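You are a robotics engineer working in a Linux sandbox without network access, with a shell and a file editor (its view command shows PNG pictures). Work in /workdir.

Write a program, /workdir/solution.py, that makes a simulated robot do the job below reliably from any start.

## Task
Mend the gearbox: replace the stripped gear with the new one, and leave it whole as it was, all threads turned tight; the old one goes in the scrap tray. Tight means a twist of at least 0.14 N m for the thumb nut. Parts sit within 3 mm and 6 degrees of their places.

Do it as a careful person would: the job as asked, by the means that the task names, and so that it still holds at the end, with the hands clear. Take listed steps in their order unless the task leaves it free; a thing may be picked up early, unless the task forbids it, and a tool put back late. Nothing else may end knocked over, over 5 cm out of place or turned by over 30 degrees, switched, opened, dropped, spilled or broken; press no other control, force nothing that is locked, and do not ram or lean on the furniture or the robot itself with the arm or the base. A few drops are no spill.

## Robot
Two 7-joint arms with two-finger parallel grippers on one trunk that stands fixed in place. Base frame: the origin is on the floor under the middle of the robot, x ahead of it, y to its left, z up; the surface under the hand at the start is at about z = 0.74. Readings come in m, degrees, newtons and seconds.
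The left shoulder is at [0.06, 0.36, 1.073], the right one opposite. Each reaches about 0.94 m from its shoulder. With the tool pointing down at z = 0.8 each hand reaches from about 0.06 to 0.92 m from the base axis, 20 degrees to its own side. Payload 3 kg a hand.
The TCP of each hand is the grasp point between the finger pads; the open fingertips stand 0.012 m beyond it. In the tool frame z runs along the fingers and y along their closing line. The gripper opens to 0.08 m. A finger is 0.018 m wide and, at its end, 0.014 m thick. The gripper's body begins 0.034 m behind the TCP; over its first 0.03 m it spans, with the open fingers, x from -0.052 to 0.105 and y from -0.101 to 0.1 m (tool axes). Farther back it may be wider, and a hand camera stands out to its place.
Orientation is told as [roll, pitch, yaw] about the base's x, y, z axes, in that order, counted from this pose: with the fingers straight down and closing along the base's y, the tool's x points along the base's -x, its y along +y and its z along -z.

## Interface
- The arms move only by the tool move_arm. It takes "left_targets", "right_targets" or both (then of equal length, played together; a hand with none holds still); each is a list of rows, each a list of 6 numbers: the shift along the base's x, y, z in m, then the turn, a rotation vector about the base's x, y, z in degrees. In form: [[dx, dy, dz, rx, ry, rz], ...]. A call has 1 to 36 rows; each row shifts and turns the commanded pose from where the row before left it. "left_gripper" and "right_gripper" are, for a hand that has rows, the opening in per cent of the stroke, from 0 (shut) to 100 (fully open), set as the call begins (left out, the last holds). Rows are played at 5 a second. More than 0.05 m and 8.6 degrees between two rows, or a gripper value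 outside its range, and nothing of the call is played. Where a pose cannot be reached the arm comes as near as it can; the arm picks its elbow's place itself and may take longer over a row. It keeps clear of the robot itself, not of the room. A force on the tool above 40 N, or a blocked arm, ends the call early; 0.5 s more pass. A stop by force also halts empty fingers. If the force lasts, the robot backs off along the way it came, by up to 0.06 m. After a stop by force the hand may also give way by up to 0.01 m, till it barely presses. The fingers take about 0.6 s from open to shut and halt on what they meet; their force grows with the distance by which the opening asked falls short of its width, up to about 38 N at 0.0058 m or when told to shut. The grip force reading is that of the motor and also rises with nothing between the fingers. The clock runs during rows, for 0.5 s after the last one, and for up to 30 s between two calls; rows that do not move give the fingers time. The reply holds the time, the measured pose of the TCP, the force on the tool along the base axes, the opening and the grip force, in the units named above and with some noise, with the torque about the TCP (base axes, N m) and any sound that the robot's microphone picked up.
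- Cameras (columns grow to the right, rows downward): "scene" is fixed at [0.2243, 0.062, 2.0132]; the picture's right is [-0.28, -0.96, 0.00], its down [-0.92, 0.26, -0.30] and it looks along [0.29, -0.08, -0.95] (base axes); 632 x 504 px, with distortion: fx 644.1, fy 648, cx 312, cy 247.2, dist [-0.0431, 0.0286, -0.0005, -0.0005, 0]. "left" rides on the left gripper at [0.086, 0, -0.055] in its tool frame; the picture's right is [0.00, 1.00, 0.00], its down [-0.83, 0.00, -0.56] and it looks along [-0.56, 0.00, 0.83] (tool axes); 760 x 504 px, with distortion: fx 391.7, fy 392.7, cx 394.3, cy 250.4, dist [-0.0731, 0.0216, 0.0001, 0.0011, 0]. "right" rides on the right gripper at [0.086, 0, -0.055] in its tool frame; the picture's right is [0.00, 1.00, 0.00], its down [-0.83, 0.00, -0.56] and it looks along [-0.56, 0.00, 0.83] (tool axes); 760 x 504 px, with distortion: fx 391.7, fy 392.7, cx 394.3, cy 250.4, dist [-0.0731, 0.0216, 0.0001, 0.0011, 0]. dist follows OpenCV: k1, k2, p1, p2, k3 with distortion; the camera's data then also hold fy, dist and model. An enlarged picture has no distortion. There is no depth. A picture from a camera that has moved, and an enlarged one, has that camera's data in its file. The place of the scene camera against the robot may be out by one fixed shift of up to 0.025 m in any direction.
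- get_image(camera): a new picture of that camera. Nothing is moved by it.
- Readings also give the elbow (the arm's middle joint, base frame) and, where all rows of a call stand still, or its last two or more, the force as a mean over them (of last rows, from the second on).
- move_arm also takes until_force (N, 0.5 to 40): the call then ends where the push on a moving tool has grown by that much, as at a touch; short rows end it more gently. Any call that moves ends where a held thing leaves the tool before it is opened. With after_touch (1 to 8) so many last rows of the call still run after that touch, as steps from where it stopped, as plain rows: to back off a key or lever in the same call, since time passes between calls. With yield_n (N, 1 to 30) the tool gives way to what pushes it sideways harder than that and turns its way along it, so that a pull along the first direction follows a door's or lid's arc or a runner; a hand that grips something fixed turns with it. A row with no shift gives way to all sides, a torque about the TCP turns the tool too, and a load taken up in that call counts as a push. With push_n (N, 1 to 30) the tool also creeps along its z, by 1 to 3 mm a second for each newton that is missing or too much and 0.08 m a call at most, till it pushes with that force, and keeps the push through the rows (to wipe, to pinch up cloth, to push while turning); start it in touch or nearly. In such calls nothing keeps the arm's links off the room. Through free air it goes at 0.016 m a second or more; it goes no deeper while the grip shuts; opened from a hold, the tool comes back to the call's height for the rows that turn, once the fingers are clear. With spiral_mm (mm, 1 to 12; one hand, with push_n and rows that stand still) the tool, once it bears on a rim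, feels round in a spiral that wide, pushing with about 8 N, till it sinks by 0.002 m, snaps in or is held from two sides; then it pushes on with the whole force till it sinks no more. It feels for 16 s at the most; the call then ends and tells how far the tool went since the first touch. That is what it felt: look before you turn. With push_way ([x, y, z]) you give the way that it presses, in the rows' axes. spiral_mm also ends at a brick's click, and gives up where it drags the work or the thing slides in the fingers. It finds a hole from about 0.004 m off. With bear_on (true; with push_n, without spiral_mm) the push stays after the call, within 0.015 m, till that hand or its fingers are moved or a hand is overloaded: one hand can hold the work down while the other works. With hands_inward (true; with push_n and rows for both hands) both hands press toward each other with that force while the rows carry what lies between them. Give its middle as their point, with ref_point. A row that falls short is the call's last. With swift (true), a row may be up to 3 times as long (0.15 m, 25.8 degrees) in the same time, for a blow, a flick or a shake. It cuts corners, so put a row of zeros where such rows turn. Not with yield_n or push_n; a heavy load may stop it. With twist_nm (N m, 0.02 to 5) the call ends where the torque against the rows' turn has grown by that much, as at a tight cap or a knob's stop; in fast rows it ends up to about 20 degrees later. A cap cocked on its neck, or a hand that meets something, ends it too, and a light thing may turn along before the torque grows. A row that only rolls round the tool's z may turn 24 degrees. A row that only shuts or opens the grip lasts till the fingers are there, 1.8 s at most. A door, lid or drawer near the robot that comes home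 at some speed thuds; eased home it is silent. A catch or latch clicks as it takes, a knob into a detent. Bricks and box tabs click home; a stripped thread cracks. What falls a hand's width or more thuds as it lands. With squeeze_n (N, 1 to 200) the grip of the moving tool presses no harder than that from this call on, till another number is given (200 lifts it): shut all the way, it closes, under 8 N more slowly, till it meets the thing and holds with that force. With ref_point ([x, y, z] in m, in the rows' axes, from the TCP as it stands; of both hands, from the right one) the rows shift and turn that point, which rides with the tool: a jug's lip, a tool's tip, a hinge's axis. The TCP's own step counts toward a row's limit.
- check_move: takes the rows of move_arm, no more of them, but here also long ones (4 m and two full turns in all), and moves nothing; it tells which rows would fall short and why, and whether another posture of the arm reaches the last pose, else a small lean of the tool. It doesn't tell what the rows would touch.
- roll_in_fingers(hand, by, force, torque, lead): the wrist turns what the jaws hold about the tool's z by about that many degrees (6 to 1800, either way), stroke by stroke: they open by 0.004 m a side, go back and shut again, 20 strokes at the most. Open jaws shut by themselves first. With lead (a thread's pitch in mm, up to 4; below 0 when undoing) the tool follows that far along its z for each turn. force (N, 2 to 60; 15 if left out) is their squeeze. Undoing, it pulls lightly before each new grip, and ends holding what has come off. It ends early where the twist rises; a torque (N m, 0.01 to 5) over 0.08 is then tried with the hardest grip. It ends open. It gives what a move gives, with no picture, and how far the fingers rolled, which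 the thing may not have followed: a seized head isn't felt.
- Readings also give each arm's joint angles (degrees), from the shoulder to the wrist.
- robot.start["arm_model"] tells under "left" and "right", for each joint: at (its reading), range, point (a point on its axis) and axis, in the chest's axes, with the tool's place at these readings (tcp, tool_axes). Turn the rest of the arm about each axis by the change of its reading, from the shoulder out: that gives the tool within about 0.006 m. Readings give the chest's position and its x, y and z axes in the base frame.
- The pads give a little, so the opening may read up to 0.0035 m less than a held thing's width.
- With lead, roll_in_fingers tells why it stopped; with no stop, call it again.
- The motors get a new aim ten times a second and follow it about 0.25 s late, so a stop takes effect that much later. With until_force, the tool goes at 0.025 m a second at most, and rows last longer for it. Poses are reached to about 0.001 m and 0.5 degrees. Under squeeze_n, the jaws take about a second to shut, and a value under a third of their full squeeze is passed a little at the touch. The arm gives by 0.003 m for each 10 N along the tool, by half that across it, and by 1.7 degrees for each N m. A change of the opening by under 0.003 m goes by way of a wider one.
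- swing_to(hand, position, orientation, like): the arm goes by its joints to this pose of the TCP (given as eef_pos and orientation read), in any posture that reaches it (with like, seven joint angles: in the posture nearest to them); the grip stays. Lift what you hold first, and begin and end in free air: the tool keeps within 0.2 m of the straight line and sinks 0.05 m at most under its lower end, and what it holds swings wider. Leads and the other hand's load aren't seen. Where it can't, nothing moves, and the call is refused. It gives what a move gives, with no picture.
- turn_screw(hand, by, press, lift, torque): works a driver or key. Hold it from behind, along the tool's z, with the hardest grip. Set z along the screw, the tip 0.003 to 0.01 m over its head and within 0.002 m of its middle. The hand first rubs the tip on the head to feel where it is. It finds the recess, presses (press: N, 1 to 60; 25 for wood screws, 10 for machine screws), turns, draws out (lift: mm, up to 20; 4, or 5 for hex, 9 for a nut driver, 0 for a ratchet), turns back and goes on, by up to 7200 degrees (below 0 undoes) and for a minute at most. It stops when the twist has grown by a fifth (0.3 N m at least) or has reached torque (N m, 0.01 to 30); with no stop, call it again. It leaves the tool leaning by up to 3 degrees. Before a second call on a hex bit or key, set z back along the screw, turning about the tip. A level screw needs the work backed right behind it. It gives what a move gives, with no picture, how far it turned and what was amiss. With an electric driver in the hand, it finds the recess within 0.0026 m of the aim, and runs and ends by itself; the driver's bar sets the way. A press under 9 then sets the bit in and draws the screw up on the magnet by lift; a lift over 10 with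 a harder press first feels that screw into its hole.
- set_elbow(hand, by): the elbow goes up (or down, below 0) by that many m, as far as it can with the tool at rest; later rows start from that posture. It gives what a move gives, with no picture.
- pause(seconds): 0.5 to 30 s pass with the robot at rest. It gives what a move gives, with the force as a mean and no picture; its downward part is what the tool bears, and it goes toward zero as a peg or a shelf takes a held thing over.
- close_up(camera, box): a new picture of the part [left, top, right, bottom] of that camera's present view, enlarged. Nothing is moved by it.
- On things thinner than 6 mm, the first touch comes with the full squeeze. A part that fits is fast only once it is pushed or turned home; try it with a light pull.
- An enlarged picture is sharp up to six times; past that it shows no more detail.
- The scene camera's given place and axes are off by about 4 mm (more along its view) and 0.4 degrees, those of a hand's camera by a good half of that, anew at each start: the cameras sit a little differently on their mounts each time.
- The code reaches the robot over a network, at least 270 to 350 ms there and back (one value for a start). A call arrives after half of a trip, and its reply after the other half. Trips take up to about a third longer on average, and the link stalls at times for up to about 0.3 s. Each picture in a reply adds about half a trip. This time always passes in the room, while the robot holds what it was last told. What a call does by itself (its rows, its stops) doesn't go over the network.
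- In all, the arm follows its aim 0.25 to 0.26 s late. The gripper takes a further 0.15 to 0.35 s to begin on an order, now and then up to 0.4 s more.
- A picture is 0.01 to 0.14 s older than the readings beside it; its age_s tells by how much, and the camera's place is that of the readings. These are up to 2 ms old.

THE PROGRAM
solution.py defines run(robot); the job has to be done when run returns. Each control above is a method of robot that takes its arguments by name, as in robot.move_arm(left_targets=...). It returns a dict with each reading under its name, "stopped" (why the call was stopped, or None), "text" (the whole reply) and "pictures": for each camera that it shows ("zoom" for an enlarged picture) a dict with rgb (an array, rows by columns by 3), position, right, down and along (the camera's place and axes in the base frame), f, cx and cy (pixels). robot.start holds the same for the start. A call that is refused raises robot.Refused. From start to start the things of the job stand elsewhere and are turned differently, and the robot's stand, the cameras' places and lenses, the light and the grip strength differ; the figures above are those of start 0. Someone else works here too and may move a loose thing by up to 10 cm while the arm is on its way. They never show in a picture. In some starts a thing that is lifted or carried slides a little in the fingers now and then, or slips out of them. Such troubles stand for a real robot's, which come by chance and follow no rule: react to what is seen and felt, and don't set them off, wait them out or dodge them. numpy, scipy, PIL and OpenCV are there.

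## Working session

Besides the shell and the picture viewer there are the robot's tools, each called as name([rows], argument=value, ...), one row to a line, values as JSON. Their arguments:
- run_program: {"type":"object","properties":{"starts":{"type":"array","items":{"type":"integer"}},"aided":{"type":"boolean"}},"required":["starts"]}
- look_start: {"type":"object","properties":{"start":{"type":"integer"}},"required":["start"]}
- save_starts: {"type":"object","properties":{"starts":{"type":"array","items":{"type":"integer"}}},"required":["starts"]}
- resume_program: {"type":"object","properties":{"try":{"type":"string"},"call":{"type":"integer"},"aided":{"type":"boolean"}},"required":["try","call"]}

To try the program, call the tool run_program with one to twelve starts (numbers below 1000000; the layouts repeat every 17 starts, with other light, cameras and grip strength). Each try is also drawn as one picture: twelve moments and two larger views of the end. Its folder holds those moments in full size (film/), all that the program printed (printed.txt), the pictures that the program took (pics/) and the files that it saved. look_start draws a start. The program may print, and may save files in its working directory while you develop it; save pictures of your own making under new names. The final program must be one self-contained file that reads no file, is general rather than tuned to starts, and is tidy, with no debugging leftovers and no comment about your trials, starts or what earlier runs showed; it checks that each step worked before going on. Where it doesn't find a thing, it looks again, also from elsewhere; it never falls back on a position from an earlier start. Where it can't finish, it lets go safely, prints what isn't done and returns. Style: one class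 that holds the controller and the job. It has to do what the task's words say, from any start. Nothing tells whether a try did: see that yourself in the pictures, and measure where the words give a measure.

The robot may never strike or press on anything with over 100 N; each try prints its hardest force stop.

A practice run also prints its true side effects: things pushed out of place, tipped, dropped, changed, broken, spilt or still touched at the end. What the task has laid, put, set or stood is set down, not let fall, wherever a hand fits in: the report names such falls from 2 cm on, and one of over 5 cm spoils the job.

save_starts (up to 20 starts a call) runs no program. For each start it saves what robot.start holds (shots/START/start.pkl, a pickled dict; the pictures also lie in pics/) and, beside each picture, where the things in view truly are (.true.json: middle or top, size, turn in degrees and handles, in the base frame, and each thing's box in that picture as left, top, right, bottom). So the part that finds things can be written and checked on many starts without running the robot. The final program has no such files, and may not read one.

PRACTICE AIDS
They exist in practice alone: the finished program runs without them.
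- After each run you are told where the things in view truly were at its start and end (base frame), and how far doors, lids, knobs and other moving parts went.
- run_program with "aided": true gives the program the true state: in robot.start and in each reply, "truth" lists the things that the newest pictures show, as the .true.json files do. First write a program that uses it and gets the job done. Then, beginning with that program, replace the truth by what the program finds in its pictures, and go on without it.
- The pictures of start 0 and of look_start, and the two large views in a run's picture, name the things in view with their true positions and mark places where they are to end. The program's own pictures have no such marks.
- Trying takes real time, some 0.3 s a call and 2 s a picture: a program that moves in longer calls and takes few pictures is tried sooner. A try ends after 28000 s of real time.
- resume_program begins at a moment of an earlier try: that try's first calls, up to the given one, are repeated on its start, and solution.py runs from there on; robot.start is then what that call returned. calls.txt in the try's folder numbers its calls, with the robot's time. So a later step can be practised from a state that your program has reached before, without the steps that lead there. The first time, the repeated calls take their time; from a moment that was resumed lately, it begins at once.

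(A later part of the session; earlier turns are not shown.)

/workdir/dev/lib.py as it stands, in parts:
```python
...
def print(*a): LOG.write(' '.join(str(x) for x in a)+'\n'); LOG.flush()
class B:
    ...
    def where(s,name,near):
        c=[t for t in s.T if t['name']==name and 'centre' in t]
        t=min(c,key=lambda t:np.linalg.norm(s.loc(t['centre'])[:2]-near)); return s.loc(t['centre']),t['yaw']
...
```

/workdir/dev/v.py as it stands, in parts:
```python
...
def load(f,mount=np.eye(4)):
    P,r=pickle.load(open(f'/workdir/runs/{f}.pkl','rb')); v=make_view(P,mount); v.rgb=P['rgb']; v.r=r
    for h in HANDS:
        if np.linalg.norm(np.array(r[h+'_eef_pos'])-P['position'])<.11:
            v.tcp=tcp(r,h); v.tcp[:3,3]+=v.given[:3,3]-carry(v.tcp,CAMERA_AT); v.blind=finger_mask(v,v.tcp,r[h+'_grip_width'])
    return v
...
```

```bash
cd /workdir/runs && for s in 1 2 3 4 5 6 10; do echo "#### $s"; grep 'TRUE in hand\|TROUBLE' 015_start$s/log.txt | awk '{ if ($0 ~ /TROUBLE/) print; else { s=$0; gsub(/[\[\]]/," ",s); n=split(s,a," "); x=a[n-6];y=a[n-5];z=a[n-4];t=a[n-2]; if (x*x+y*y>2.5 || z*z>3 || t>2) print } }' | cut -c1-150; done
```

```text
#### 1
    TRUE in hand sleeve [-1.73 -0.42 -1.69] tilt 0 yaw 0
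    TRUE in hand stripped gear [-1.99 -0.48 -1.  ] tilt 0 yaw 1
    TRUE in hand stripped gear [-1.85  0.4  -1.19] tilt 0 yaw 0
    TRUE in hand stripped gear [-1.96  0.13 -1.08] tilt 0 yaw 0
    TRUE in hand stripped gear [-54.52 112.9  118.8 ] tilt 0 yaw 21
    TRUE in hand stripped gear [-4.07 -2.32 33.02] tilt 0 yaw -9
TROUBLE the stripped gear did not come to stand on the table
    TRUE in hand stripped gear [-52.55 108.08 116.9 ] tilt 0 yaw 21
    TRUE in hand stripped gear [-402.15  -40.55   32.71] tilt 0 yaw 21
TROUBLE the stripped gear did not come to stand on the table
    TRUE in hand stripped gear [-49.9  112.15 118.7 ] tilt 0 yaw 21
    TRUE in hand stripped gear [-288.57  -72.02   36.32] tilt 0 yaw 21
TROUBLE the stripped gear did not come to stand on the table
#### 2
    TRUE in hand horn [-1.65 -0.16  0.03] tilt 0 yaw -89
#### 3
    TRUE in hand left nut [ 0.38 -0.74  3.98] tilt 0 yaw 152
    TRUE in hand output gear [-1.74 -0.05  0.03] tilt 0 yaw 0
    TRUE in hand bridge [-1.72 -0.37  0.68] tilt 0 yaw 0
#### 4
    TRUE in hand bridge [-0.77  0.    3.11] tilt 0 yaw 0
TROUBLE the blue gear slipped out of the fingers
TROUBLE the new gear slipped out of the fingers
TROUBLE the output gear slipped out of the fingers
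#### 5
    TRUE in hand output gear [-1.56  0.32  6.19] tilt 0 yaw 0
TROUBLE the bridge is no longer under the hand
    TRUE in hand left nut [-0.12 -0.07  2.34] tilt 0 yaw 137
TROUBLE the right nut slipped out of the fingers
#### 6
TROUBLE the new gear is no longer under the hand
    TRUE in hand new gear [-168.62  -48.34   83.97] tilt 0 yaw 149
    TRUE in hand bridge [-0.36  0.14  3.63] tilt 0 yaw 0
#### 10
    TRUE in hand stripped gear [-1.72  0.05  0.11] tilt 0 yaw 0
    TRUE in hand stripped gear [-1.59  0.13  0.76] tilt 0 yaw 5
TROUBLE the stripped gear slipped out of the fingers
    TRUE in hand stripped gear [-1.65  0.61  0.75] tilt 0 yaw 10
    TRUE in hand stripped gear [-1.95  0.63  0.66] tilt 0 yaw 10
    TRUE in hand stripped gear [-2.02 -0.32  0.35] tilt 0 yaw 10
    TRUE in hand stripped gear [-0.86  0.33  6.06] tilt 0 yaw 9
    TRUE in hand stripped gear [-0.49  0.2   6.66] tilt 1 yaw 9
    TRUE in hand stripped gear [-1.56 -0.22  7.15] tilt 1 yaw 8
    TRUE in hand stripped gear [-1.74  0.21  6.96] tilt 1 yaw 8
TROUBLE the stripped gear slipped out of the fingers
    TRUE in hand stripped gear [-1.71 -0.58  0.3 ] tilt 1 yaw 20
    TRUE in hand stripped gear [-1.62  0.43  0.9 ] tilt 0 yaw 18
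    TRUE in hand stripped gear [-1.49  0.56  0.86] tilt 0 yaw 18
    TRUE in hand stripped gear [-1.27 -0.28  5.85] tilt 0 yaw 19
    TRUE in hand stripped gear [-1.95 -0.54  6.05] tilt 0 yaw 19
    TRUE in hand stripped gear [-2.63 -0.07  0.73] tilt 0 yaw 18
    TRUE in hand stripped gear [-2.03  0.2   0.21] tilt 0 yaw 18
    TRUE in hand stripped gear [-1.61  0.52  0.51] tilt 0 yaw 17
    TRUE in hand stripped gear [-1.59 -0.22  0.11] tilt 0 yaw 18
    TRUE in hand stripped gear [-1.72 -0.11  0.45] tilt 0 yaw 20
TROUBLE the stripped gear slipped out of the fingers
```

```bash
cd /workdir/runs && grep -n -B9 -A6 'TRUE in hand output gear \[-0.62' 015_start0/log.txt | cut -c1-180; echo; grep -n -A62 '== stripped gear seat' 015_start1/log.txt | grep -v steady | cut -c1-230
```

```text
735-  474 824.1 r1 squeeze=30 gripper=0 [209.8 -50.6  22.2] y77.6 j-35 F[-1  0  0] T-0.03 w17.1 
736-  # took
737-  475 825.5 r0 seconds=0.5 [209.8 -50.6  22.2] y77.6 j-35 F[ 0  0 -1] T0.02 w17.1 
738-  476 look ['dev_held'] offset [ 0.45  1.4  -0.45]
739-    TRUE in hand output gear [-0.6   0.15  0.05] tilt 0 yaw 1
740-  477 827.7 r5  [211.8 -51.6 140.2] y77.5 j-45 F[0 0 0] T0.02 w16.3 
741-  478 830.1 r7  [ 31.6   1.4 109.4] y77.0 j-33 F[ 0  1 -1] T-0.01 w16.3 
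742-  479 831.4 r0 seconds=0.5 [ 31.9   1.3 109.4] y77.0 j-33 F[1 1 0] T0.03 w16.3 
743-  480 look ['thread_on'] offset [ 0.63  1.52 -0.65]
744:    TRUE in hand output gear [-0.62  0.12 13.25] tilt 1 yaw 9
745-steady [ 1.61  0.11 12.3 ] -0.22 0
746-  481 833.3 r3  [31.4 -0.2 94.2] y77.5 j-32 F[ 0  2 -1] T-0.01 w16.3 
747-steady [-0.09  0.71 -3.  ] 0.28 1
748-  482 834.9 r4  [31.9 -0.1 95.4] y77.0 j-32 F[-1  1 -1] T0.02 w16.3 
749-steady [-0.09  0.21 -1.8 ] -0.22 2
750-  483 836.5 r4  [32.5 -0.5 99.2] y77.3 j-32 F[-2  3 -1] T0.01 w16.3 

409:== stripped gear seat -> tray
410-  275 535.5 r8 gripper=100 [-155.1   24.2  143.1] y77.2 j-38 F[-1  0  1] T-0.01 w80.0 
411-  276 537.0 r0 seconds=0.5 [-155.5   24.3  143.3] y77.2 j-38 F[-1 -1  0] T0.01 w80.0 
412-  277 look ['locate_tray'] offset [ 0.11  1.18 -0.6 ]
413-tray [-3.04  6.06]
414-  278 539.7 r6 gripper=38.1 [-32.5   0.8  93. ] y77.4 j-38 F[0 0 0] T-0.02 w30.8 
415-  279 541.2 r0 seconds=0.5 [-32.6   0.7  92.9] y77.4 j-38 F[0 0 0] T0.0 w30.8 
416-  280 look ['take_off'] offset [ 0.19  1.54 -0.45]
418-  281 543.5 r4  [-32.9  -0.3  92.2] y77.4 j-38 F[ 0 -1  1] T-0.02 w30.8 
420-  282 545.2 r4  [-32.6   0.2  91.7] y76.9 j-37 F[-1  0  1] T-0.02 w30.8 
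422-  283 546.9 r4  [-33.4  -0.6  94.4] y77.4 j-38 F[ 0 -1  1] T0.0 w30.8 
424-  284 548.6 r4  [-32.9   0.8  91.8] y77.3 j-38 F[0 0 0] T0.02 w30.8 
425-  285 551.1 r8 until=4 [-33.2  -0.7  53.8] y77.4 j-37 F[1 0 0] T0.02 w30.8 
427-  286 552.8 r4  [-33.5   0.5  53.6] y77.0 j-37 F[0 1 0] T-0.03 w30.8 
429-  287 554.5 r4  [-33.4   1.   54.1] y77.0 j-37 F[0 1 1] T0.05 w30.8 
431-  288 556.2 r4  [-31.4  -0.3  54. ] y77.5 j-37 F[ 0 -1  0] T0.02 w30.8 
433-  289 558.0 r4  [-33.5   0.2  53.2] y77.5 j-37 F[0 0 2] T-0.04 w30.8 
434-  290 559.9 r1 squeeze=30 gripper=0 [-33.4   0.   53.3] y77.5 j-37 F[ 1 -3  4] T-0.02 w16.7 
435-  # took
436-  291 561.4 r0 seconds=0.5 [-33.4   0.   53.3] y77.5 j-37 F[ 1 -3  4] T0.04 w16.7 
437-  292 look ['dev_held'] offset [ 0.15  1.28 -0.65]
438-    TRUE in hand stripped gear [-1.99 -0.48 -1.  ] tilt 0 yaw 1
439-  293 565.3 r12 until=10 [-33.   -0.7  97.9] y77.5 j-38 F[0 0 1] T0.01 w16.7 
440-  294 566.8 r2  [-33.1   0.6 139.8] y77.5 j-39 F[0 1 0] T0.02 w16.7 
441-  295 568.4 r4  [-158.7   18.8  142.6] y77.0 j-37 F[ 0  0 -1] T0.01 w16.7 
442-  296 569.9 r0 seconds=0.5 [-158.5   18.7  142.1] y77.0 j-37 F[0 0 0] T0.02 w16.7 
443-  297 look ['locate_tray'] offset [ 0.23  1.13 -0.3 ]
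444-    TRUE in hand stripped gear [-1.85  0.4  -1.19] tilt 0 yaw 0
445-tray [ 0.45 -0.2 ]
446-spot stripped gear [-210.   -90.    21.5] 107.23 0.20
447-  298 573.0 r7  [-212.3  -91.1   53.5] y107.2 j-53 F[ 0 -1  1] T0.02 w16.7 
448-  # lay
449-  299 574.4 r0 seconds=0.5 [-212.1  -91.3   53.3] y107.1 j-53 F[1 0 0] T-0.03 w16.7 
450-  300 look ['dev_held'] offset [ 0.06  1.48 -0.8 ]
451-    TRUE in hand stripped gear [-1.96  0.13 -1.08] tilt 0 yaw 0
452-  301 576.9 r5 until=3 [-211.3  -90.2   30.4] y107.2 j-53 F[ 1  0 -1] T0.02 w16.7 
453-  302 579.1 r9 until=2.5 [-211.7  -89.8   21.4] y107.2 j-53 F[-1 -1  0] T0.02 w16.7 row 6 (right hand): F changed by as much as was asked; the commanded pose now lies on the row's line, as far along as the tool got
454-lay stripped gear 0.15
455-  303 580.7 r1 gripper=38.1 [-211.6  -89.5   21.4] y107.1 j-53 F[1 1 0] T-0.02 w30.6 
456-  304 582.5 r5  [-211.1  -89.4  140.5] y107.1 j-54 F[ 0  0 -1] T0.0 w30.6 
457-== stripped gear table -> tray
458-  305 584.3 r4 gripper=100 [-161.2   20.8  139.4] y77.2 j-38 F[-1  0  0] T-0.01 w79.8 
459-  306 585.6 r0 seconds=0.5 [-161.1   21.2  139.5] y77.4 j-38 F[ 0  0 -1] T0.04 w79.8 
460-  307 look ['locate_tray'] offset [ 0.35  1.21 -0.6 ]
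461-tray [0.01 0.22]
462-  308 588.1 r4 gripper=100 [-186.2  -81.   140.9] y97.4 j-46 F[-1 -1 -1] T-0.03 w79.8 
463-  309 589.5 r0 seconds=0.5 [-186.5  -81.4  140.4] y97.2 j-46 F[0 1 1] T0.0 w79.8 
464-  310 look ['locate'] offset [-0.06  1.64 -0.3 ]
465-locate stripped gear 0 0.01 0.51 [-0.42  0.47]
466-  311 592.3 r4 gripper=38.1 [-211.1  -87.4   37.4] y97.3 j-44 F[-1 -1  0] T-0.01 w31.1 
467-  312 593.7 r0 seconds=0.5 [-211.9  -87.9   37. ] y97.3 j-44 F[1 0 0] T0.02 w31.1 
468-  313 look ['pick_up'] offset [-0.31  1.   -0.25]
469-refine stripped gear 0.53 [ 0.14 -0.36]
471-  314 596.0 r4  [-211.6  -92.6   39.1] y97.3 j-43 F[0 1 0] T-0.01 w31.1 
```

```bash
cd /workdir/runs && grep -n -A200 '== new gear table' 015_start6/log.txt | grep -v steady | cut -c1-200 | sed -n 1,85p
```

```text
454:== new gear table -> seat
455-  304 566.9 l8 gripper=100 [170.5 -61.9 139.7] y-92.5 j-47 F[ 0 -1  0] T0.01 w79.7 
456-  305 568.1 l0 seconds=0.5 [170.7 -60.8 140. ] y-92.9 j-47 F[0 0 0] T0.0 w79.7 
457-  306 look ['locate'] offset [ 0.06 -0.59 -1.8 ]
458-locate new gear 0 0.01 0.55 [-0.01 -3.55]
459-  307 570.6 l4 gripper=38.1 [198.5 -57.   40.5] y-92.7 j-47 F[-1  1 -1] T0.0 w31.8 
460-  308 571.9 l0 seconds=0.5 [198.8 -57.2  40.3] y-92.7 j-47 F[0 0 1] T0.0 w30.8 
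461-  309 look ['pick_up'] offset [ 0.53 -0.88 -1.75]
462-refine new gear 0.08 [2.58 0.9 ]
463-TROUBLE the new gear is no longer under the hand
464-  310 573.9 l1 gripper=51 [199.  -56.7  40.3] y-92.7 j-47 F[0 0 0] T0.0 w40.6 
465-  311 575.5 l4  [197.2 -55.8 139.8] y-92.7 j-47 F[ 0  0 -1] T-0.04 w40.6 
466:== new gear table -> seat
467-  312 577.1 l1 gripper=100 [174.9 -60.1 142. ] y-92.7 j-47 F[ 0 -1 -1] T0.0 w79.7 
468-  313 578.4 l0 seconds=0.5 [174.9 -60.  142.2] y-92.7 j-47 F[-1  0  0] T0.03 w79.7 
469-  314 look ['locate'] offset [ 0.06 -0.62 -1.65]
470-locate new gear 0 0.01 0.00 [0. 0.]
471-locate new gear 0 0.13 0.80 [21.94 58.72]
472-  315 584.1 l19 gripper=38.1 [140.6 -45.9  38.8] y37.3 j73 F[ 0  0 -1] T0.03 w30.6 
473-  316 585.3 l0 seconds=0.5 [140.2 -47.1  37.8] y37.3 j73 F[0 0 0] T-0.02 w30.6 
474-  317 look ['pick_up'] offset [ 0.45 -0.4  -1.85]
475-refine new gear 0.47 [-0.67  0.03]
477-  318 587.5 l4  [136.7 -48.3  38.8] y37.3 j73 F[1 0 0] T0.01 w30.6 
479-  319 589.1 l4  [136.1 -48.8  37.4] y37.3 j73 F[-1  0  0] T-0.01 w30.6 
481-  320 590.7 l4  [138.6 -47.5  37.5] y37.3 j73 F[ 0 -1  0] T0.0 w30.6 
483-  321 592.4 l4  [136.5 -47.7  37.9] y37.3 j72 F[ 0 -1  0] T-0.01 w30.6 
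484-  322 594.0 l4 until=4 [136.3 -47.7  20.5] y37.3 j72 F[1 0 1] T-0.01 w30.6 
486-  323 595.6 l4  [137.5 -48.6  20.7] y37.3 j73 F[0 0 0] T-0.02 w30.6 
488-  324 597.2 l4  [137.  -48.8  22.2] y37.0 j72 F[ 0  0 -1] T-0.01 w30.6 
490-  325 598.8 l4  [137.6 -48.   22.6] y37.0 j72 F[0 0 0] T-0.02 w30.6 
492-  326 600.4 l4  [136.6 -48.   19.9] y37.5 j72 F[0 0 1] T-0.01 w30.6 
493-  327 601.7 l1 squeeze=30 gripper=0 [136.8 -48.1  19.9] y37.5 j73 F[ 0 -1  1] T-0.01 w17.3 row 1 (left hand): F passed its limit at 40 N (the readings are from after the stop); the commanded pose 
494-  # took
495-  328 603.0 l0 seconds=0.5 [136.6 -48.4  19.9] y37.5 j73 F[0 0 0] T0.0 w17.4 
496-  329 look ['dev_held'] offset [ 0.43 -0.34 -1.7 ]
497-    TRUE in hand new gear [-1.28  0.08  0.38] tilt 0 yaw 9
498-  330 605.3 l5  [136.4 -48.6 139.3] y37.5 j72 F[ 0  0 -1] T-0.02 w17.4 
499-  331 610.3 l20  [-31.7   0.4 104. ] y-102.6 j-73 F[-1 -1 -1] T-0.03 w17.4 
500-  332 611.6 l0 seconds=0.5 [-31.8   0.4 104.2] y-102.6 j-73 F[-1  0  0] T0.01 w17.4 
501-  333 look ['thread_on'] offset [ 0.12 -0.8  -1.75]
502-    TRUE in hand new gear [-168.62  -48.34   83.97] tilt 0 yaw 149
504-  334 613.5 l3  [-32.    0.2  94.4] y-103.0 j-73 F[ 0  0 -1] T-0.01 w17.4 
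506-  335 615.1 l4  [-32.2   1.3  94.6] y-102.5 j-73 F[0 0 0] T0.01 w17.4 
508-  336 616.7 l4  [-32.5  -0.7  95.5] y-102.9 j-73 F[0 1 1] T-0.04 w17.4 
510-  337 618.3 l4  [-31.6  -0.2  93.6] y-102.9 j-73 F[-1  0  0] T0.0 w17.4 
511-  338 622.1 l15 until=5 [-32.6  -0.1  50.7] y-102.9 j-73 F[ 0 -1  1] T-0.03 w17.4 
512-thread_on new gear 0 -1.20 [-0.15  0.22]
513-  339 623.3 l1 gripper=38.1 [-32.7  -0.1  50.9] y-102.9 j-73 F[0 0 0] T0.03 w30.4 
514-  340 624.9 l4  [-33.4   0.2 139.4] y-102.9 j-74 F[-1  0  0] T-0.02 w30.4 
515-  341 626.6 l1 gripper=100 [-57.4  -1.1 141.8] y-102.6 j-75 F[0 0 0] T-0.01 w79.3 
516-  342 627.9 l0 seconds=0.5 [-57.4  -1.1 141.8] y-102.6 j-75 F[0 0 0] T0.02 w79.3 
517-  343 look ['seat_gap'] offset [ 0.23 -0.97 -1.7 ]
518-seat_gap new gear 39.92 0.13
519-== sleeve table -> seat
520-  344 630.7 l6 gripper=100 [ -63.6 -181.   141.6] y-72.6 j-42 F[-1  0  0] T-0.01 w79.3 
521-  345 632.0 l0 seconds=0.5 [ -63.7 -181.1  141.4] y-72.7 j-43 F[ 0  0 -1] T0.0 w79.3 
522-  346 look ['locate'] offset [ 0.45 -0.94 -1.7 ]
523-locate sleeve 0 0.01 0.94 [ 0.29 -0.35]
524-  347 634.5 l5 gripper=32 [ -40.2 -169.2   35.6] y-72.7 j-36 F[1 0 1] T0.01 w31.3 
525-  348 635.8 l0 seconds=0.5 [ -40.9 -169.2   35.2] y-72.6 j-36 F[ 1  0 -1] T-0.01 w25.3 
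526-  349 look ['pick_up'] offset [ 0.42 -0.67 -1.75]
527-refine sleeve 0.72 [-0.01  0.44]
529-  350 637.9 l4  [ -42.5 -169.    33.2] y-72.6 j-36 F[1 0 1] T-0.02 w25.3 
531-  351 639.5 l4  [ -42.4 -171.2   34.1] y-73.2 j-37 F[0 0 0] T0.01 w25.3 
533-  352 641.1 l4  [ -42.1 -167.5   36. ] y-72.6 j-36 F[ 0 -1 -1] T0.01 w25.3 
535-  353 642.7 l4  [ -42.9 -170.2   35.5] y-72.7 j-36 F[ 0  0 -1] T0.0 w25.3 
536-  354 644.6 l5 until=4 [ -42.1 -170.6   13.2] y-72.7 j-35 F[0 0 1] T-0.03 w25.3 
538-  355 646.2 l4  [ -42.2 -169.8   12.9] y-72.7 j-36 F[1 0 1] T-0.02 w25.3 
540-  356 647.8 l4  [ -42.  -168.7   14.6] y-72.7 j-35 F[ 0  0 -1] T0.01 w25.3 
542-  357 649.4 l4  [ -42.4 -169.    14.3] y-72.7 j-35 F[0 0 0] T0.01 w25.3 
544-  358 651.0 l1 squeeze=30 gripper=0 [ -43.1 -169.    14.4] y-72.8 j-36 F[-1  0  0] T0.05 w11.5 
545-  # took
546-  359 652.3 l0 seconds=0.5 [ -43.1 -169.    14.4] y-72.8 j-36 F[0 1 0] T-0.02 w11.5 
547-  360 look ['dev_held'] offset [ 0.63 -0.85 -1.65]
548-    TRUE in hand sleeve [-1.2   0.14 -0.52] tilt 0 yaw 0
549-  361 654.7 l6  [ -41.2 -170.4  139.5] y-72.8 j-40 F[0 0 0] T-0.03 w11.5 
550-  362 656.9 l7  [-35.4   2.7  99.8] y-102.8 j-73 F[0 0 1] T0.0 w11.5 
551-  363 658.2 l0 seconds=0.5 [-35.7   3.1  98.8] y-102.7 j-73 F[0 0 1] T-0.02 w11.5 
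552-  364 look ['thread_on'] offset [-0.06 -0.81 -1.8 ]
553-    TRUE in hand sleeve [-1.01 -0.22 -0.13] tilt 0 yaw 0
555-  365 660.1 l3  [-33.5  -2.   89.5] y-102.7 j-73 F[0 0 0] T-0.01 w11.5 
557-  366 661.7 l4  [-34.2   0.9  89.7] y-102.7 j-73 F[0 0 0] T0.0 w11.5 
559-  367 663.3 l4  [-33.4  -0.8  87.8] y-102.7 j-73 F[0 0 0] T-0.02 w11.5 
561-  368 664.9 l4  [-33.4   0.1  90.3] y-102.7 j-73 F[-1  0  0] T0.04 w11.5 
562-  369 666.5 l10 until=5 [-32.3   0.3  84.5] y-102.7 j-73 F[-1  0  0] T0.0 w11.5 row 4 (left hand): F changed by as much as was asked; the commanded pose now lies on the row's line, as far along as
```

```bash
cd /workdir/runs && sed -n 469,500p 015_start1/log.txt | cut -c1-250; echo; sed -n 750,775p 015_start0/log.txt | cut -c1-200; grep -h "squeeze" 015_start*/log.txt | grep -c . ; grep -h -A0 "limit at 40" 015_start*/log.txt | cut -c1-330
```

```text
refine stripped gear 0.53 [ 0.14 -0.36]
steady [ 1.76 -0.69  0.  ] 0.07 0
  314 596.0 r4  [-211.6  -92.6   39.1] y97.3 j-43 F[0 1 0] T-0.01 w31.1 
steady [-2.64  0.71  2.  ] 0.07 1
  315 597.7 r4  [-210.4  -89.2   37.7] y97.3 j-44 F[ 1  0 -1] T-0.02 w31.1 
steady [ 0.46 -1.29  0.6 ] 0.07 2
  316 599.4 r4  [-212.6  -89.7   38.7] y97.3 j-44 F[-1  0  0] T-0.04 w31.1 
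steady [0.46 1.01 1.6 ] 0.07 3
  317 601.1 r4  [-211.3  -90.3   36.5] y96.8 j-43 F[-1  0  0] T-0.01 w31.1 
  318 602.6 r3 until=4 [-210.8  -91.    22. ] y96.8 j-43 F[0 0 0] T-0.02 w31.1 
steady [-1.24 -0.49  0.49] -0.43 0
  319 604.4 r4  [-212.6  -89.2   21.4] y97.3 j-44 F[0 0 1] T0.0 w31.1 
steady [ 0.96  0.91 -0.11] 0.07 1
  320 606.1 r4  [-210.5  -90.5   21.8] y97.3 j-44 F[0 1 0] T0.0 w31.1 
steady [-0.84 -0.89  0.29] 0.07 2
  321 608.5 r4  [-211.8  -89.8   21.3] y97.3 j-44 F[0 0 2] T0.03 w30.9 
steady [ 0.16  0.21 -0.21] 0.07 3
  322 610.1 r1 squeeze=30 gripper=0 [-211.7  -89.8   21.3] y97.3 j-44 F[1 0 1] T0.0 w16.7 row 1 (right hand): F passed its limit at 40 N (the readings are from after the stop); the commanded pose is now the measured one
  # took
  323 611.5 r0 seconds=0.5 [-211.5  -89.7   21.3] y97.3 j-44 F[0 0 0] T-0.01 w18.6 
  324 look ['dev_held'] offset [-0.02  1.61 -0.55]
    TRUE in hand stripped gear [-1.44  0.33 -1.19] tilt 0 yaw 1
  325 614.8 r5  [-212.9  -91.9  139.9] y97.3 j-45 F[0 1 0] T0.01 w18.6 
  326 616.5 r4  [-158.4   23.   141. ] y77.3 j-38 F[0 0 0] T-0.01 w18.6 
  327 617.9 r0 seconds=0.5 [-158.3   23.   140.8] y77.4 j-38 F[ 0  0 -1] T0.01 w18.6 
  328 look ['locate_tray'] offset [-0.01  1.06 -0.65]
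    TRUE in hand stripped gear [-54.52 112.9  118.8 ] tilt 0 yaw 21
tray [-0.34 -0.12]
spot stripped gear [-210.   -90.    21.5] 107.23 0.20
  329 621.2 r7  [-208.1  -90.6   54.8] y107.1 j-53 F[ 0 -2  0] T0.01 w18.6 
  # lay
  330 622.6 r0 seconds=0.5 [-208.1  -90.5   55.1] y107.0 j-53 F[1 0 0] T-0.02 w18.6 

  483 836.5 r4  [32.5 -0.5 99.2] y77.3 j-32 F[-2  3 -1] T0.01 w16.3 
steady [-0.59 -0.29  2.  ] 0.08 3
  484 838.0 r4  [32.2 -0.3 96.5] y77.3 j-32 F[1 0 0] T0.03 w16.3 
  485 840.0 r9 until=5 [31.5 -0.  87.1] y77.3 j-32 F[0 0 0] T0.01 w16.3 row 6 (right hand): F changed by as much as was asked; the commanded pose now lies on the row's line, as far along as the tool g
thread_on output gear 0 12.90 [0.11 0.51]
  486 843.1 r12 push=5 [31.4  0.4 87.1] y77.0 j-32 F[ 4 -3  4] T0.02 w16.3 
  487 844.4 r6 until=5 [31.5  0.3 87.1] y76.9 j-32 F[1 0 0] T0.03 w16.3 row 2 (right hand): F changed by as much as was asked; the commanded pose now lies on the row's line, as far along as the tool g
thread_on output gear 1 12.90 [0.41 0.51]
  488 850.5 r3 push=8 spiral=4 [32.6  0.  87. ] y77.2 j-32 F[0 0 0] T-0.01 w16.3 row 3 (right hand): it sank and bears again, or is held from two sides; the commanded pose is now the measured one the 
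  489 851.9 r6 until=5 [32.6  0.  87. ] y77.2 j-32 F[-1 -1  0] T0.03 w16.3 row 3 (right hand): F changed by as much as was asked; the commanded pose now lies on the row's line, as far along as the too
thread_on output gear 2 12.80 [-0.09 -0.49]
  490 855.0 r12 push=5 [32.6  0.  87. ] y77.3 j-33 F[-2 -1  4] T0.06 w16.3 
  491 856.3 r6 until=5 [32.4  0.1 86.9] y77.2 j-33 F[-1  0  1] T0.0 w16.3 row 2 (right hand): F changed by as much as was asked; the commanded pose now lies on the row's line, as far along as the tool
thread_on output gear 3 12.70 [ 0.01 -0.39]
  492 862.1 r3 push=8 spiral=4 [32.8 -0.2 87. ] y77.3 j-33 F[-1  0  0] T-0.01 w16.3 row 3 (right hand): it sank and bears again, or is held from two sides; the commanded pose is now the measured one t
  493 863.4 r6 until=5 [32.7 -0.3 86.9] y77.3 j-33 F[-1  0 -1] T-0.02 w16.3 row 2 (right hand): F changed by as much as was asked; the commanded pose now lies on the row's line, as far along as the to
thread_on output gear 4 12.70 [-0.39 -0.59]
  494 866.6 r12 push=5 [32.2  0.1 86.9] y77.2 j-33 F[ 1 -1  6] T-0.02 w16.3 
  495 868.4 r1 gripper=38.4 [32.1 -0.3 86.8] y77.2 j-33 F[ 0 -1  0] T0.01 w31.3 
  496 869.8 r3  [ 32.5   0.6 138.7] y77.2 j-35 F[ 0  1 -2] T0.01 w31.3 
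  497 871.3 r1 gripper=100 [ 59.7  -0.4 139.2] y77.2 j-36 F[1 0 0] T0.0 w80.0 
  498 872.6 r0 seconds=0.5 [ 59.7  -0.5 139.1] y77.3 j-36 F[ 0 -2  0] T0.02 w80.0 
  499 look ['seat_gap'] offset [ 0.33  1.21 -0.25]
seat_gap output gear -0.21 0.51
== bridge table -> seat
  500 876.8 r13  [449.1 -96.8 284.3] y-0.1 j-14 F[0 0 0] T0.03 w80.0 
356
  322 610.1 r1 squeeze=30 gripper=0 [-211.7  -89.8   21.3] y97.3 j-44 F[1 0 1] T0.0 w16.7 row 1 (right hand): F passed its limit at 40 N (the readings are from after the stop); the commanded pose is now the measured one
--
  327 601.7 l1 squeeze=30 gripper=0 [136.8 -48.1  19.9] y37.5 j73 F[ 0 -1  1] T-0.01 w17.3 row 1 (left hand): F passed its limit at 40 N (the readings are from after the stop); the commanded pose is now the measured one
```

```bash
cd /workdir/runs && grep -h '^steady' 015_start*/log.txt | python3 -c "
import sys,re,numpy as np
R=np.array([[float(x) for x in re.findall(r'-?\d+\.?\d*',l)] for l in sys.stdin])
for k in range(4):
    r=R[R[:,4]==k]; print(k,len(r),'rms',np.sqrt((r[:,:4]**2).mean(0)).round(2),'mean',r[:,:4].mean(0).round(2), 'median xy',np.median(np.hypot(r[:,0],r[:,1])).round(2))
"; grep -h "heard" 015_start*/log.txt | grep -o 'heard.*' | sort | uniq -c
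```

```text
0 553 rms [1.02 1.1  2.78 1.5 ] mean [ 0.02 -0.06  0.68 -0.19] median xy 0.99
1 421 rms [0.84 0.83 0.82 0.28] mean [ 0.05  0.04 -0.04  0.02] median xy 0.91
2 322 rms [0.67 0.72 0.74 0.19] mean [-0.03  0.07 -0.02  0.01] median xy 0.75
3 262 rms [0.71 0.67 0.77 0.18] mean [ 0.01  0.01  0.04 -0.01] median xy 0.8
      8 heard: pop
      5 heard: snap
      4 heard: thud
```

```bash
cd /workdir/runs && for s in 4 5 10; do echo "### $s"; grep -v '^steady\|look \|# \|seconds=' 015_start$s/log.txt | grep -B4 -A7 'TROUBLE.*slipped' | grep -v 'gripper=1\|^==' | cut -c1-170; done
```

```text
### 4
  227 452.8 r9 until=10 [ 0.4 -0.2 99.7] y77.4 j-37 F[0 0 0] T0.0 w16.8 
  228 454.1 r2  [  0.9   1.4 140.2] y77.4 j-38 F[ 1 -1  0] T-0.01 w16.8 
spot blue gear [210.   90.   21.5] 77.37 0.23
  229 457.3 r10  [208.7  88.8  55.6] y77.4 j-53 F[-1  1  0] T0.0 w10.1 
TROUBLE the blue gear slipped out of the fingers
  230 458.8 r1 gripper=25.1 [208.3  88.9  55.6] y77.4 j-53 F[ 0 -1  1] T0.01 w20.5 
  231 460.6 r4  [210.1  88.4 141.4] y77.4 j-55 F[-2 -1  1] T0.04 w20.5 
locate blue gear 0 0.01 0.60 [ 0.77 -1.09]
  235 466.8 r4 gripper=38.1 [207.3  89.2  43.5] y67.3 j-44 F[ 0  1 -1] T0.02 w37.9 
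refine blue gear 0.69 [-0.1   0.25]
--
  313 595.1 r4  [126.6  78.4  21. ] y107.4 j-78 F[0 0 0] T-0.02 w31.4 
  314 597.0 r1 squeeze=30 gripper=0 [126.5  78.4  21.3] y107.4 j-78 F[ 0 -1  0] T-0.03 w16.7 
    TRUE in hand new gear [-1.18 -0.3   0.55] tilt 0 yaw 38
  317 601.5 r5  [124.4  78.5 139.8] y107.4 j-79 F[0 1 0] T0.01 w0.0 row 5 (right hand): the held thing left the tool; the commanded pose is now the measured one
TROUBLE the new gear slipped out of the fingers
locate new gear 0 0.01 0.45 [-3.31  2.42]
  322 608.6 r4 gripper=38.1 [122.6  77.1  41.9] y107.0 j-78 F[0 1 1] T-0.03 w39.8 
refine new gear 0.65 [ 0.34 -1.69]
  325 612.2 r4  [124.7  74.8  40.8] y107.6 j-78 F[0 0 0] T-0.02 w30.6 
--
  424 772.7 r1 squeeze=30 gripper=0 [219.3 -50.5  23.1] y67.3 j-38 F[0 0 1] T-0.03 w17.1 
    TRUE in hand output gear [-0.51 -0.48  0.71] tilt 0 yaw 0
  427 776.5 r5  [219.6 -50.7 139.7] y67.2 j-45 F[0 0 0] T-0.01 w17.1 
  428 778.7 r7  [ 44.1  -4.2 140.8] y76.8 j-42 F[-2  0 -1] T0.0 w0.1 row 7 (right hand): the held thing left the tool; the commanded pose is now the measured one heard: t
TROUBLE the output gear slipped out of the fingers
locate output gear 0 0.01 0.00 [0. 0.]
locate output gear 0 0.13 0.18 [-18.09 -74.87]
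locate output gear 1 0.01 0.00 [0. 0.]
### 5
  514 965.2 r4 until=4 [180.5 -19.6  15.6] y77.1 j-34 F[ 0 -1  0] T-0.01 w34.9 
  515 966.9 r1 squeeze=30 gripper=0 [180.7 -19.6  15.6] y77.1 j-34 F[ 0 -1  0] T-0.05 w20.6 
    TRUE in hand right nut [ 0.1  -0.   -0.16] tilt 0 yaw 132
  518 971.1 r5  [180.7 -19.  140.7] y77.1 j-49 F[ 1 -1  0] T-0.01 w0.1 row 5 (right hand): the held thing left the tool; the commanded pose is now the measured one
TROUBLE the right nut slipped out of the fingers
locate right nut 0 0.01 0.93 [-3.06  1.96]
  523 978.5 r5 gripper=43.2 [181.2 -22.9  32.5] y77.5 j-37 F[1 1 0] T-0.03 w34.6 
refine right nut 0.82 [ 0.26 -0.01]
  526 982.2 r4  [178.7 -21.8  33. ] y77.1 j-37 F[ 0  1 -1] T-0.05 w34.6 
### 10
  493 946.2 r4  [-199.3 -130.1   21.9] y77.1 j-20 F[ 0 -1  0] T-0.03 w30.9 
  494 949.0 r1 squeeze=30 gripper=0 [-199.3 -130.3   21.7] y77.1 j-20 F[1 0 1] T0.0 w16.5 
    TRUE in hand stripped gear [-1.59  0.13  0.76] tilt 0 yaw 5
  497 953.3 r5  [-197.2 -129.6  140.5] y77.1 j-21 F[-1  1  0] T-0.01 w0.1 row 5 (right hand): the held thing left the tool; the commanded pose is now the measured one
TROUBLE the stripped gear slipped out of the fingers
tray [3.59 7.77]
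locate stripped gear 0 0.01 0.63 [0.2  2.29]
  505 965.2 r5 gripper=38.1 [-199.3 -130.3   41. ] y107.3 j-50 F[ 0 -1  0] T0.0 w46.6 
--
  639 1204.1 r1 squeeze=30 gripper=0 [-198.3 -131.9   21.5] y67.1 j-8 F[-1  0  0] T-0.01 w15.8 
    TRUE in hand stripped gear [-0.79 -0.22  0.55] tilt 0 yaw 9
  642 1208.1 r5  [-199.9 -131.7  140.3] y67.1 j-8 F[-1 -1  0] T-0.04 w15.7 
  643 1209.3 r4  [-194.4 -123.5  139.4] y67.8 j-10 F[ 2  1 -1] T0.0 w0.0 row 2 (right hand): the held thing left the tool; the commanded pose is now the measured one
TROUBLE the stripped gear slipped out of the fingers
tray [3.68 8.26]
locate stripped gear 0 0.01 0.57 [-5.54  6.56]
  651 1220.3 r5 gripper=38.1 [-197.6 -128.    39. ] y107.5 j-48 F[-1  1  1] T-0.01 w38.2 
--
    TRUE in hand stripped gear [-0.74 -0.13  1.2 ] tilt 0 yaw 21
tray [3.61 8.  ]
spot stripped gear [-200.  -130.    21.5] 77.38 0.22
  1254 2329.2 r7  [-201.7 -131.4   56.5] y77.2 j-60 F[0 0 0] T-0.02 w0.0 row 7 (right hand): the held thing left the tool; the commanded pose is now the measured one hear
TROUBLE the stripped gear slipped out of the fingers
  1255 2330.8 r3  [-203.1 -132.7  140.3] y77.2 j-60 F[-1 -1  0] T0.05 w0.0 
  1256 2335.2 r17  [ 367.8 -169.4  281.5] y0.1 j-47 F[0 0 0] T-0.01 w0.0 
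cpu 45.64
```

```bash
cd /workdir/runs && grep -A45 'TROUBLE the output gear' 015_start4/log.txt | grep -v '^steady' | cut -c1-150; cat ../dev/mont.py; cat ../dev/v.py
```

```text
TROUBLE the output gear slipped out of the fingers
  429 780.0 r1 gripper=12.6 [ 46.6  -3.4 141.6] y76.6 j-42 F[ 0 -1 -1] T0.03 w9.7 
== output gear lost -> seat
  430 781.7 r1 gripper=100 [ 69.6  -4.1 140.2] y77.4 j-44 F[ 0 -1  0] T-0.03 w79.8 
  431 783.0 r0 seconds=0.5 [ 69.5  -4.1 140.4] y77.4 j-44 F[0 0 0] T0.03 w79.8 
  432 look ['locate'] offset [ 0.75  0.41 -0.6 ]
locate output gear 0 0.01 0.00 [0. 0.]
locate output gear 0 0.13 0.18 [-18.09 -74.87]
  433 785.4 r4 gripper=100 [109.5  -1.8 239.3] y80.2 j-52 F[ 0  0 -1] T-0.01 w79.8 
  434 786.8 r0 seconds=0.5 [109.2  -1.5 239.2] y80.1 j-52 F[0 0 0] T-0.01 w79.8 
  435 look ['locate'] offset [ 0.79  0.64 -0.7 ]
locate output gear 1 0.01 0.00 [0. 0.]
locate output gear 1 0.25 0.49 [ -58.24 -118.46]
  436 790.3 r7 gripper=38.4 [172.5 -35.7  58.2] y67.7 j-38 F[0 0 1] T0.02 w32.6 
  437 791.6 r0 seconds=0.5 [172.9 -35.7  58.1] y67.7 j-38 F[0 0 0] T0.0 w30.7 
  438 look ['pick_up'] offset [ 0.8   0.38 -0.75]
refine output gear 0.45 [-2.6   1.08]
  439 793.9 r4  [171.9 -37.1  58.1] y67.2 j-38 F[ 0 -1 -1] T0.02 w30.7 
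  440 795.5 r4  [171.8 -38.1  58.3] y67.2 j-38 F[-1  1  0] T0.0 w30.7 
  441 797.9 r8 until=4 [171.1 -38.1  22.8] y67.2 j-35 F[0 0 0] T0.0 w30.7 
  442 799.6 r4  [172.5 -38.   23.7] y67.7 j-36 F[-1  0  0] T0.0 w30.7 
  443 801.3 r4  [172.5 -37.9  21.7] y67.2 j-35 F[ 0  1 -1] T-0.01 w30.7 
  444 803.0 r4  [171.1 -38.5  23.6] y67.2 j-35 F[ 0 -1  0] T-0.01 w30.7 
  445 804.7 r4  [171.4 -38.   23.4] y67.7 j-36 F[0 0 0] T0.01 w30.7 
  446 806.8 r1 squeeze=30 gripper=0 [171.8 -37.9  23.3] y67.7 j-36 F[1 0 0] T-0.02 w17.0 
  # took
  447 808.2 r0 seconds=0.5 [171.8 -37.9  23.3] y67.7 j-36 F[0 1 0] T0.01 w17.0 
  448 look ['dev_held'] offset [ 0.9   0.88 -0.75]
    TRUE in hand output gear [-0.99 -0.46  0.85] tilt 0 yaw -25
  449 810.5 r5  [174.1 -36.8 140.1] y67.7 j-41 F[ 0  0 -1] T-0.01 w17.0 
  450 812.6 r6  [ 31.4  -1.  109.3] y77.4 j-41 F[-1  0  0] T-0.01 w17.0 
  451 814.0 r0 seconds=0.5 [ 32.1  -1.8 108.3] y77.3 j-41 F[-1  0 -1] T0.01 w17.0 
  452 look ['thread_on'] offset [ 1.03  0.39 -0.65]
    TRUE in hand output gear [-0.31  0.12  0.86] tilt 0 yaw -24
  453 816.0 r3  [31.8  1.  97.5] y77.3 j-41 F[ 0 -1  0] T0.0 w17.0 
  454 817.7 r4  [32.2  0.1 97.9] y77.3 j-41 F[-1  1  0] T-0.03 w17.0 
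import sys,cv2,numpy as np,glob,os
# usage: mont.py run cols scale names...
run=sys.argv[1]
if run=='last': run=sorted(glob.glob('/workdir/runs/*'))[-1]
cols=int(sys.argv[2]); sc=float(sys.argv[3])
fs=[]
for n in sys.argv[4:]:
    fs+=sorted(glob.glob(os.path.join(run,n if n.endswith(('.png','.jpg')) else n+'.png')))
ims=[]
for f in fs:
    im=cv2.imread(f); k=min(760/im.shape[1],504/im.shape[0])*sc
    im=cv2.resize(im,None,fx=k,fy=k,interpolation=cv2.INTER_AREA)
    c=np.zeros((int(504*sc)+1,int(760*sc)+1,3),np.uint8); c[:im.shape[0],:im.shape[1]]=im
    cv2.putText(c,os.path.basename(f)[:-4],(4,16),0,0.55,(0,255,255),2); ims.append(c)
while len(ims)%cols: ims.append(ims[0]*0)
cv2.imwrite('/workdir/pics/m.png',np.vstack([np.hstack(ims[i:i+cols]) for i in range(0,len(ims),cols)]))
import sys,pickle,glob,json,time
exec(''.join(open(f).read() for f in sorted(glob.glob('/workdir/src/[ab]_*.py'))))
np.set_printoptions(precision=2,suppress=True,linewidth=170)
def load(f,mount=np.eye(4)):
    P,r=pickle.load(open(f'/workdir/runs/{f}.pkl','rb')); v=make_view(P,mount); v.rgb=P['rgb']; v.r=r
    for h in HANDS:
        if np.linalg.norm(np.array(r[h+'_eef_pos'])-P['position'])<.11:
            v.tcp=tcp(r,h); v.tcp[:3,3]+=v.given[:3,3]-carry(v.tcp,CAMERA_AT); v.blind=finger_mask(v,v.tcp,r[h+'_grip_width'])
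    return v
def tcp(r,h): return frame(r[h+'_eef_pos'],Rotation.from_euler('xyz',r[h+'_orientation'],degrees=True).as_matrix()@TOOL_DOWN)
def small(x): return frame(np.array(x[:3])*1e-3,Rotation.from_rotvec(x[3:6],degrees=True).as_matrix())
def truebox(i):
    for c in ['scene','left','right']:
        for t in json.load(open(f'/workdir/shots/{i%17}/pics/000_{c}.true.json'))['things']:
            if t['name']=='red bridge': return frame(t['centre'][:2]+[.74],turn('z',-102.6))
def draw(v,form,pose,size=300,others=(),label='',span=None):
    c=project(v,carry(pose,[0,0,form.height/2])); s=pixels_per_metre(v,pose[:3,3])*(span or (form.radius*1.25+.006 if form.block is None else .115))
    k=size/2/s; A=np.array([[k,0,size/2-k*c[0]],[0,k,size/2-k*c[1]]])
    im=cv2.warpAffine(np.ascontiguousarray(v.rgb[:,:,::-1]),A,(size,size),flags=cv2.INTER_CUBIC)
    im=np.clip(im*(110/max(im.mean(),30)),0,255).astype(np.uint8)
    p,_,_=outline(v,form,pose,others)
    for q in project(v,carry(pose,p))@A[:,:2].T+A[:,2]: cv2.circle(im,(int(q[0]*16),int(q[1]*16)),18,(0,255,0) if form.colour!='green' else (255,0,255),-1,cv2.LINE_AA,4)
    cv2.putText(im,label,(3,14),0,.42,(0,255,255),1); return im
def sheet(ims,cols,name='m'):
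    ims=list(ims)
    while len(ims)%cols: ims.append(ims[0]*0)
    cv2.imwrite(f'/workdir/pics/{name}.png',np.vstack([np.hstack(ims[i:i+cols]) for i in range(0,len(ims),cols)]))
```

```bash
cd /workdir && python dev/mont.py runs/015_start4 2 0.8 v0432.jpg v0435.jpg && cp pics/m.png pics/m1.png; ls runs/015_start0/v00[0-9]*.jpg | head -20 | tr '\n' ' '; cat runs/015_start4/calls.txt | sed -n 425,430p | cut -c1-300; ls runs/015_start4 | grep -v '^v0'
```

```text
runs/015_start0/v0004.jpg runs/015_start0/v0007.jpg runs/015_start0/v0010.jpg runs/015_start0/v0013.jpg runs/015_start0/v0016.jpg runs/015_start0/v0020.jpg runs/015_start0/v0023.jpg runs/015_start0/v0026.jpg runs/015_start0/v0029.jpg runs/015_start0/v0032.jpg runs/015_start0/v0035.jpg runs/015_start0/v0047.jpg runs/015_start0/v0052.jpg runs/015_start0/v0059.jpg 425 774.0 s pause
426 774.5 s get_image
427 776.5 s move_arm
428 778.7 s move_arm
429 780.0 s move_arm
430 781.7 s move_arm
calls.txt
ctx.pkl
film
film.png
log.txt
map_survey.png
pics
printed.txt
solution.py
```

View /workdir/pics/m1.png

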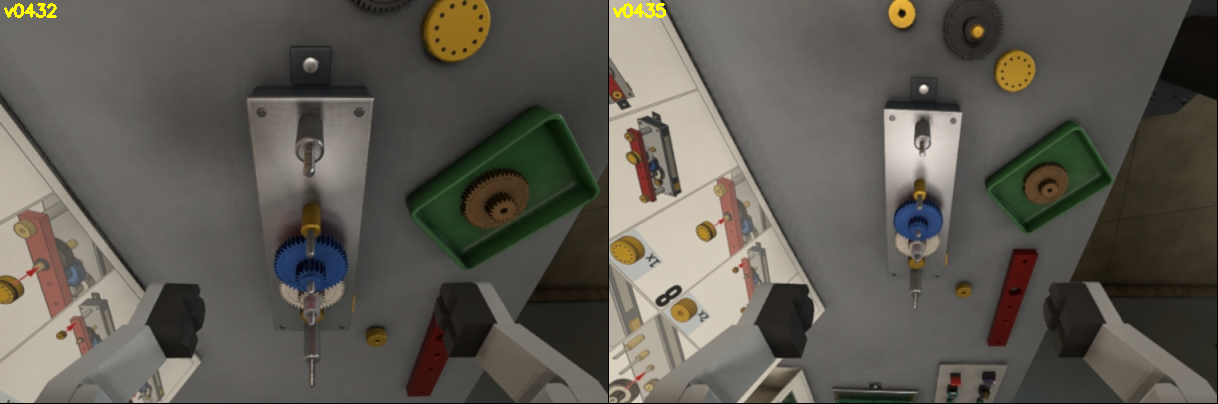

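```bash
cd /workdir/runs && grep -h '^steady' 015_start*/log.txt | python3 -c "
import sys,re,numpy as np
R=np.array([[float(x) for x in re.findall(r'-?\d+\.?\d*',l)] for l in sys.stdin])
for lag in (1,2):
  i=np.where((R[:-lag,4]>=1)&(R[lag:,4]==R[:-lag,4]+lag))[0]
  print(lag,len(i),[round(np.corrcoef(R[i,k],R[i+lag,k])[0,1],2) for k in range(4)])
i=np.where((R[:-1,4]==0)&(R[1:,4]==1))[0]
print([round(np.corrcoef(R[i,k],R[i+1,k])[0,1],2) for k in range(2)], R[i,:2].std(0), R[i+1,:2].std(0))
"
cd /workdir; python3 - <<'E'
import pickle
c=pickle.load(open('runs/015_start4/ctx.pkl','rb'))
k=c[435]
for t in k['truth'][:14]: print(t)
E
```

```text
1 584 [np.float64(-0.3), np.float64(-0.3), np.float64(-0.28), np.float64(-0.28)]
2 262 [np.float64(0.0), np.float64(0.02), np.float64(-0.1), np.float64(-0.11)]
[np.float64(-0.55), np.float64(-0.57)] [1.14068773 1.22720417] [0.83650475 0.83161595]
{'name': 'new gear', 'centre': [0.732, -0.019, 0.781], 'size': [0.048, 0.048, 0.018], 'yaw': -78.0, 'tilt': 0, 'foot_top_z': [0.772, 0.79]}
{'name': 'spacer sleeve', 'centre': [0.732, -0.018, 0.796], 'size': [0.012, 0.012, 0.013], 'yaw': -78.0, 'tilt': 0, 'foot_top_z': [0.79, 0.803]}
{'name': 'blue gear', 'centre': [0.725, -0.051, 0.792], 'size': [0.048, 0.048, 0.021], 'yaw': -82.0, 'tilt': 0, 'foot_top_z': [0.782, 0.803]}
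{'name': 'output gear', 'centre': [0.65, -0.21, 0.758], 'size': [0.048, 0.048, 0.036], 'yaw': -118.0, 'tilt': 0, 'foot_top_z': [0.74, 0.776]}
{'name': 'red bridge', 'centre': [0.629, 0.155, 0.746], 'size': [0.208, 0.03, 0.012], 'yaw': -103.0, 'tilt': 0, 'foot_top_z': [0.74, 0.752]}
{'name': 'thumb nut', 'centre': [0.692, 0.111, 0.746], 'size': [0.022, 0.021, 0.012], 'yaw': -109.0, 'tilt': 0, 'foot_top_z': [0.74, 0.752]}
{'name': 'thumb nut', 'centre': [0.705, -0.231, 0.746], 'size': [0.022, 0.021, 0.012], 'yaw': -103.0, 'tilt': 0, 'foot_top_z': [0.74, 0.752]}
{'name': 'round horn', 'centre': [0.617, -0.17, 0.746], 'size': [0.034, 0.034, 0.013], 'yaw': -133.0, 'tilt': 0, 'foot_top_z': [0.74, 0.753]}
{'name': 'stripped gear', 'centre': [0.586, -0.047, 0.753], 'size': [0.048, 0.048, 0.018], 'yaw': -84.0, 'tilt': 0, 'foot_top_z': [0.744, 0.762]}
{'name': 'scrap tray', 'top': [0.585, -0.052, 0.744], 'size': [0.1, 0.076], 'yaw': -148.0}
{'name': 'scrap tray', 'centre': [0.585, -0.052, 0.751], 'size': [0.11, 0.085, 0.022], 'yaw': -148.0, 'tilt': 0, 'foot_top_z': [0.74, 0.762]}
{'name': 'motor driver module', 'centre': [0.67, 0.355, 0.76], 'size': [0.021, 0.016, 0.023], 'yaw': -13.0, 'tilt': 0, 'foot_top_z': [0.749, 0.772]}
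{'name': 'radio module', 'centre': [0.682, 0.408, 0.761], 'size': [0.03, 0.017, 0.025], 'yaw': -103.0, 'tilt': 0, 'foot_top_z': [0.749, 0.774]}
{'name': 'gearbox leaflet', 'centre': [0.995, -0.088, 0.873], 'size': [0.42, 0.193, 0.265], 'yaw': -90.0, 'tilt': 0, 'foot_top_z': [0.74, 1.005]}
```

```bash
cd /workdir/runs && grep -h '^thread_on' 015_start*/log.txt | awk '{print}' | sed 's/thread_on //' | cut -c1-45 | paste - - - | column -t -s$'\t' | head -50; grep -h '^seat_gap\|^tighten' 015_start*/log.txt | sed 's/seat_gap //' | sort | paste - - - - | column -t -s$'\t'
```

```text
bash: column: command not found
bash: column: command not found
```

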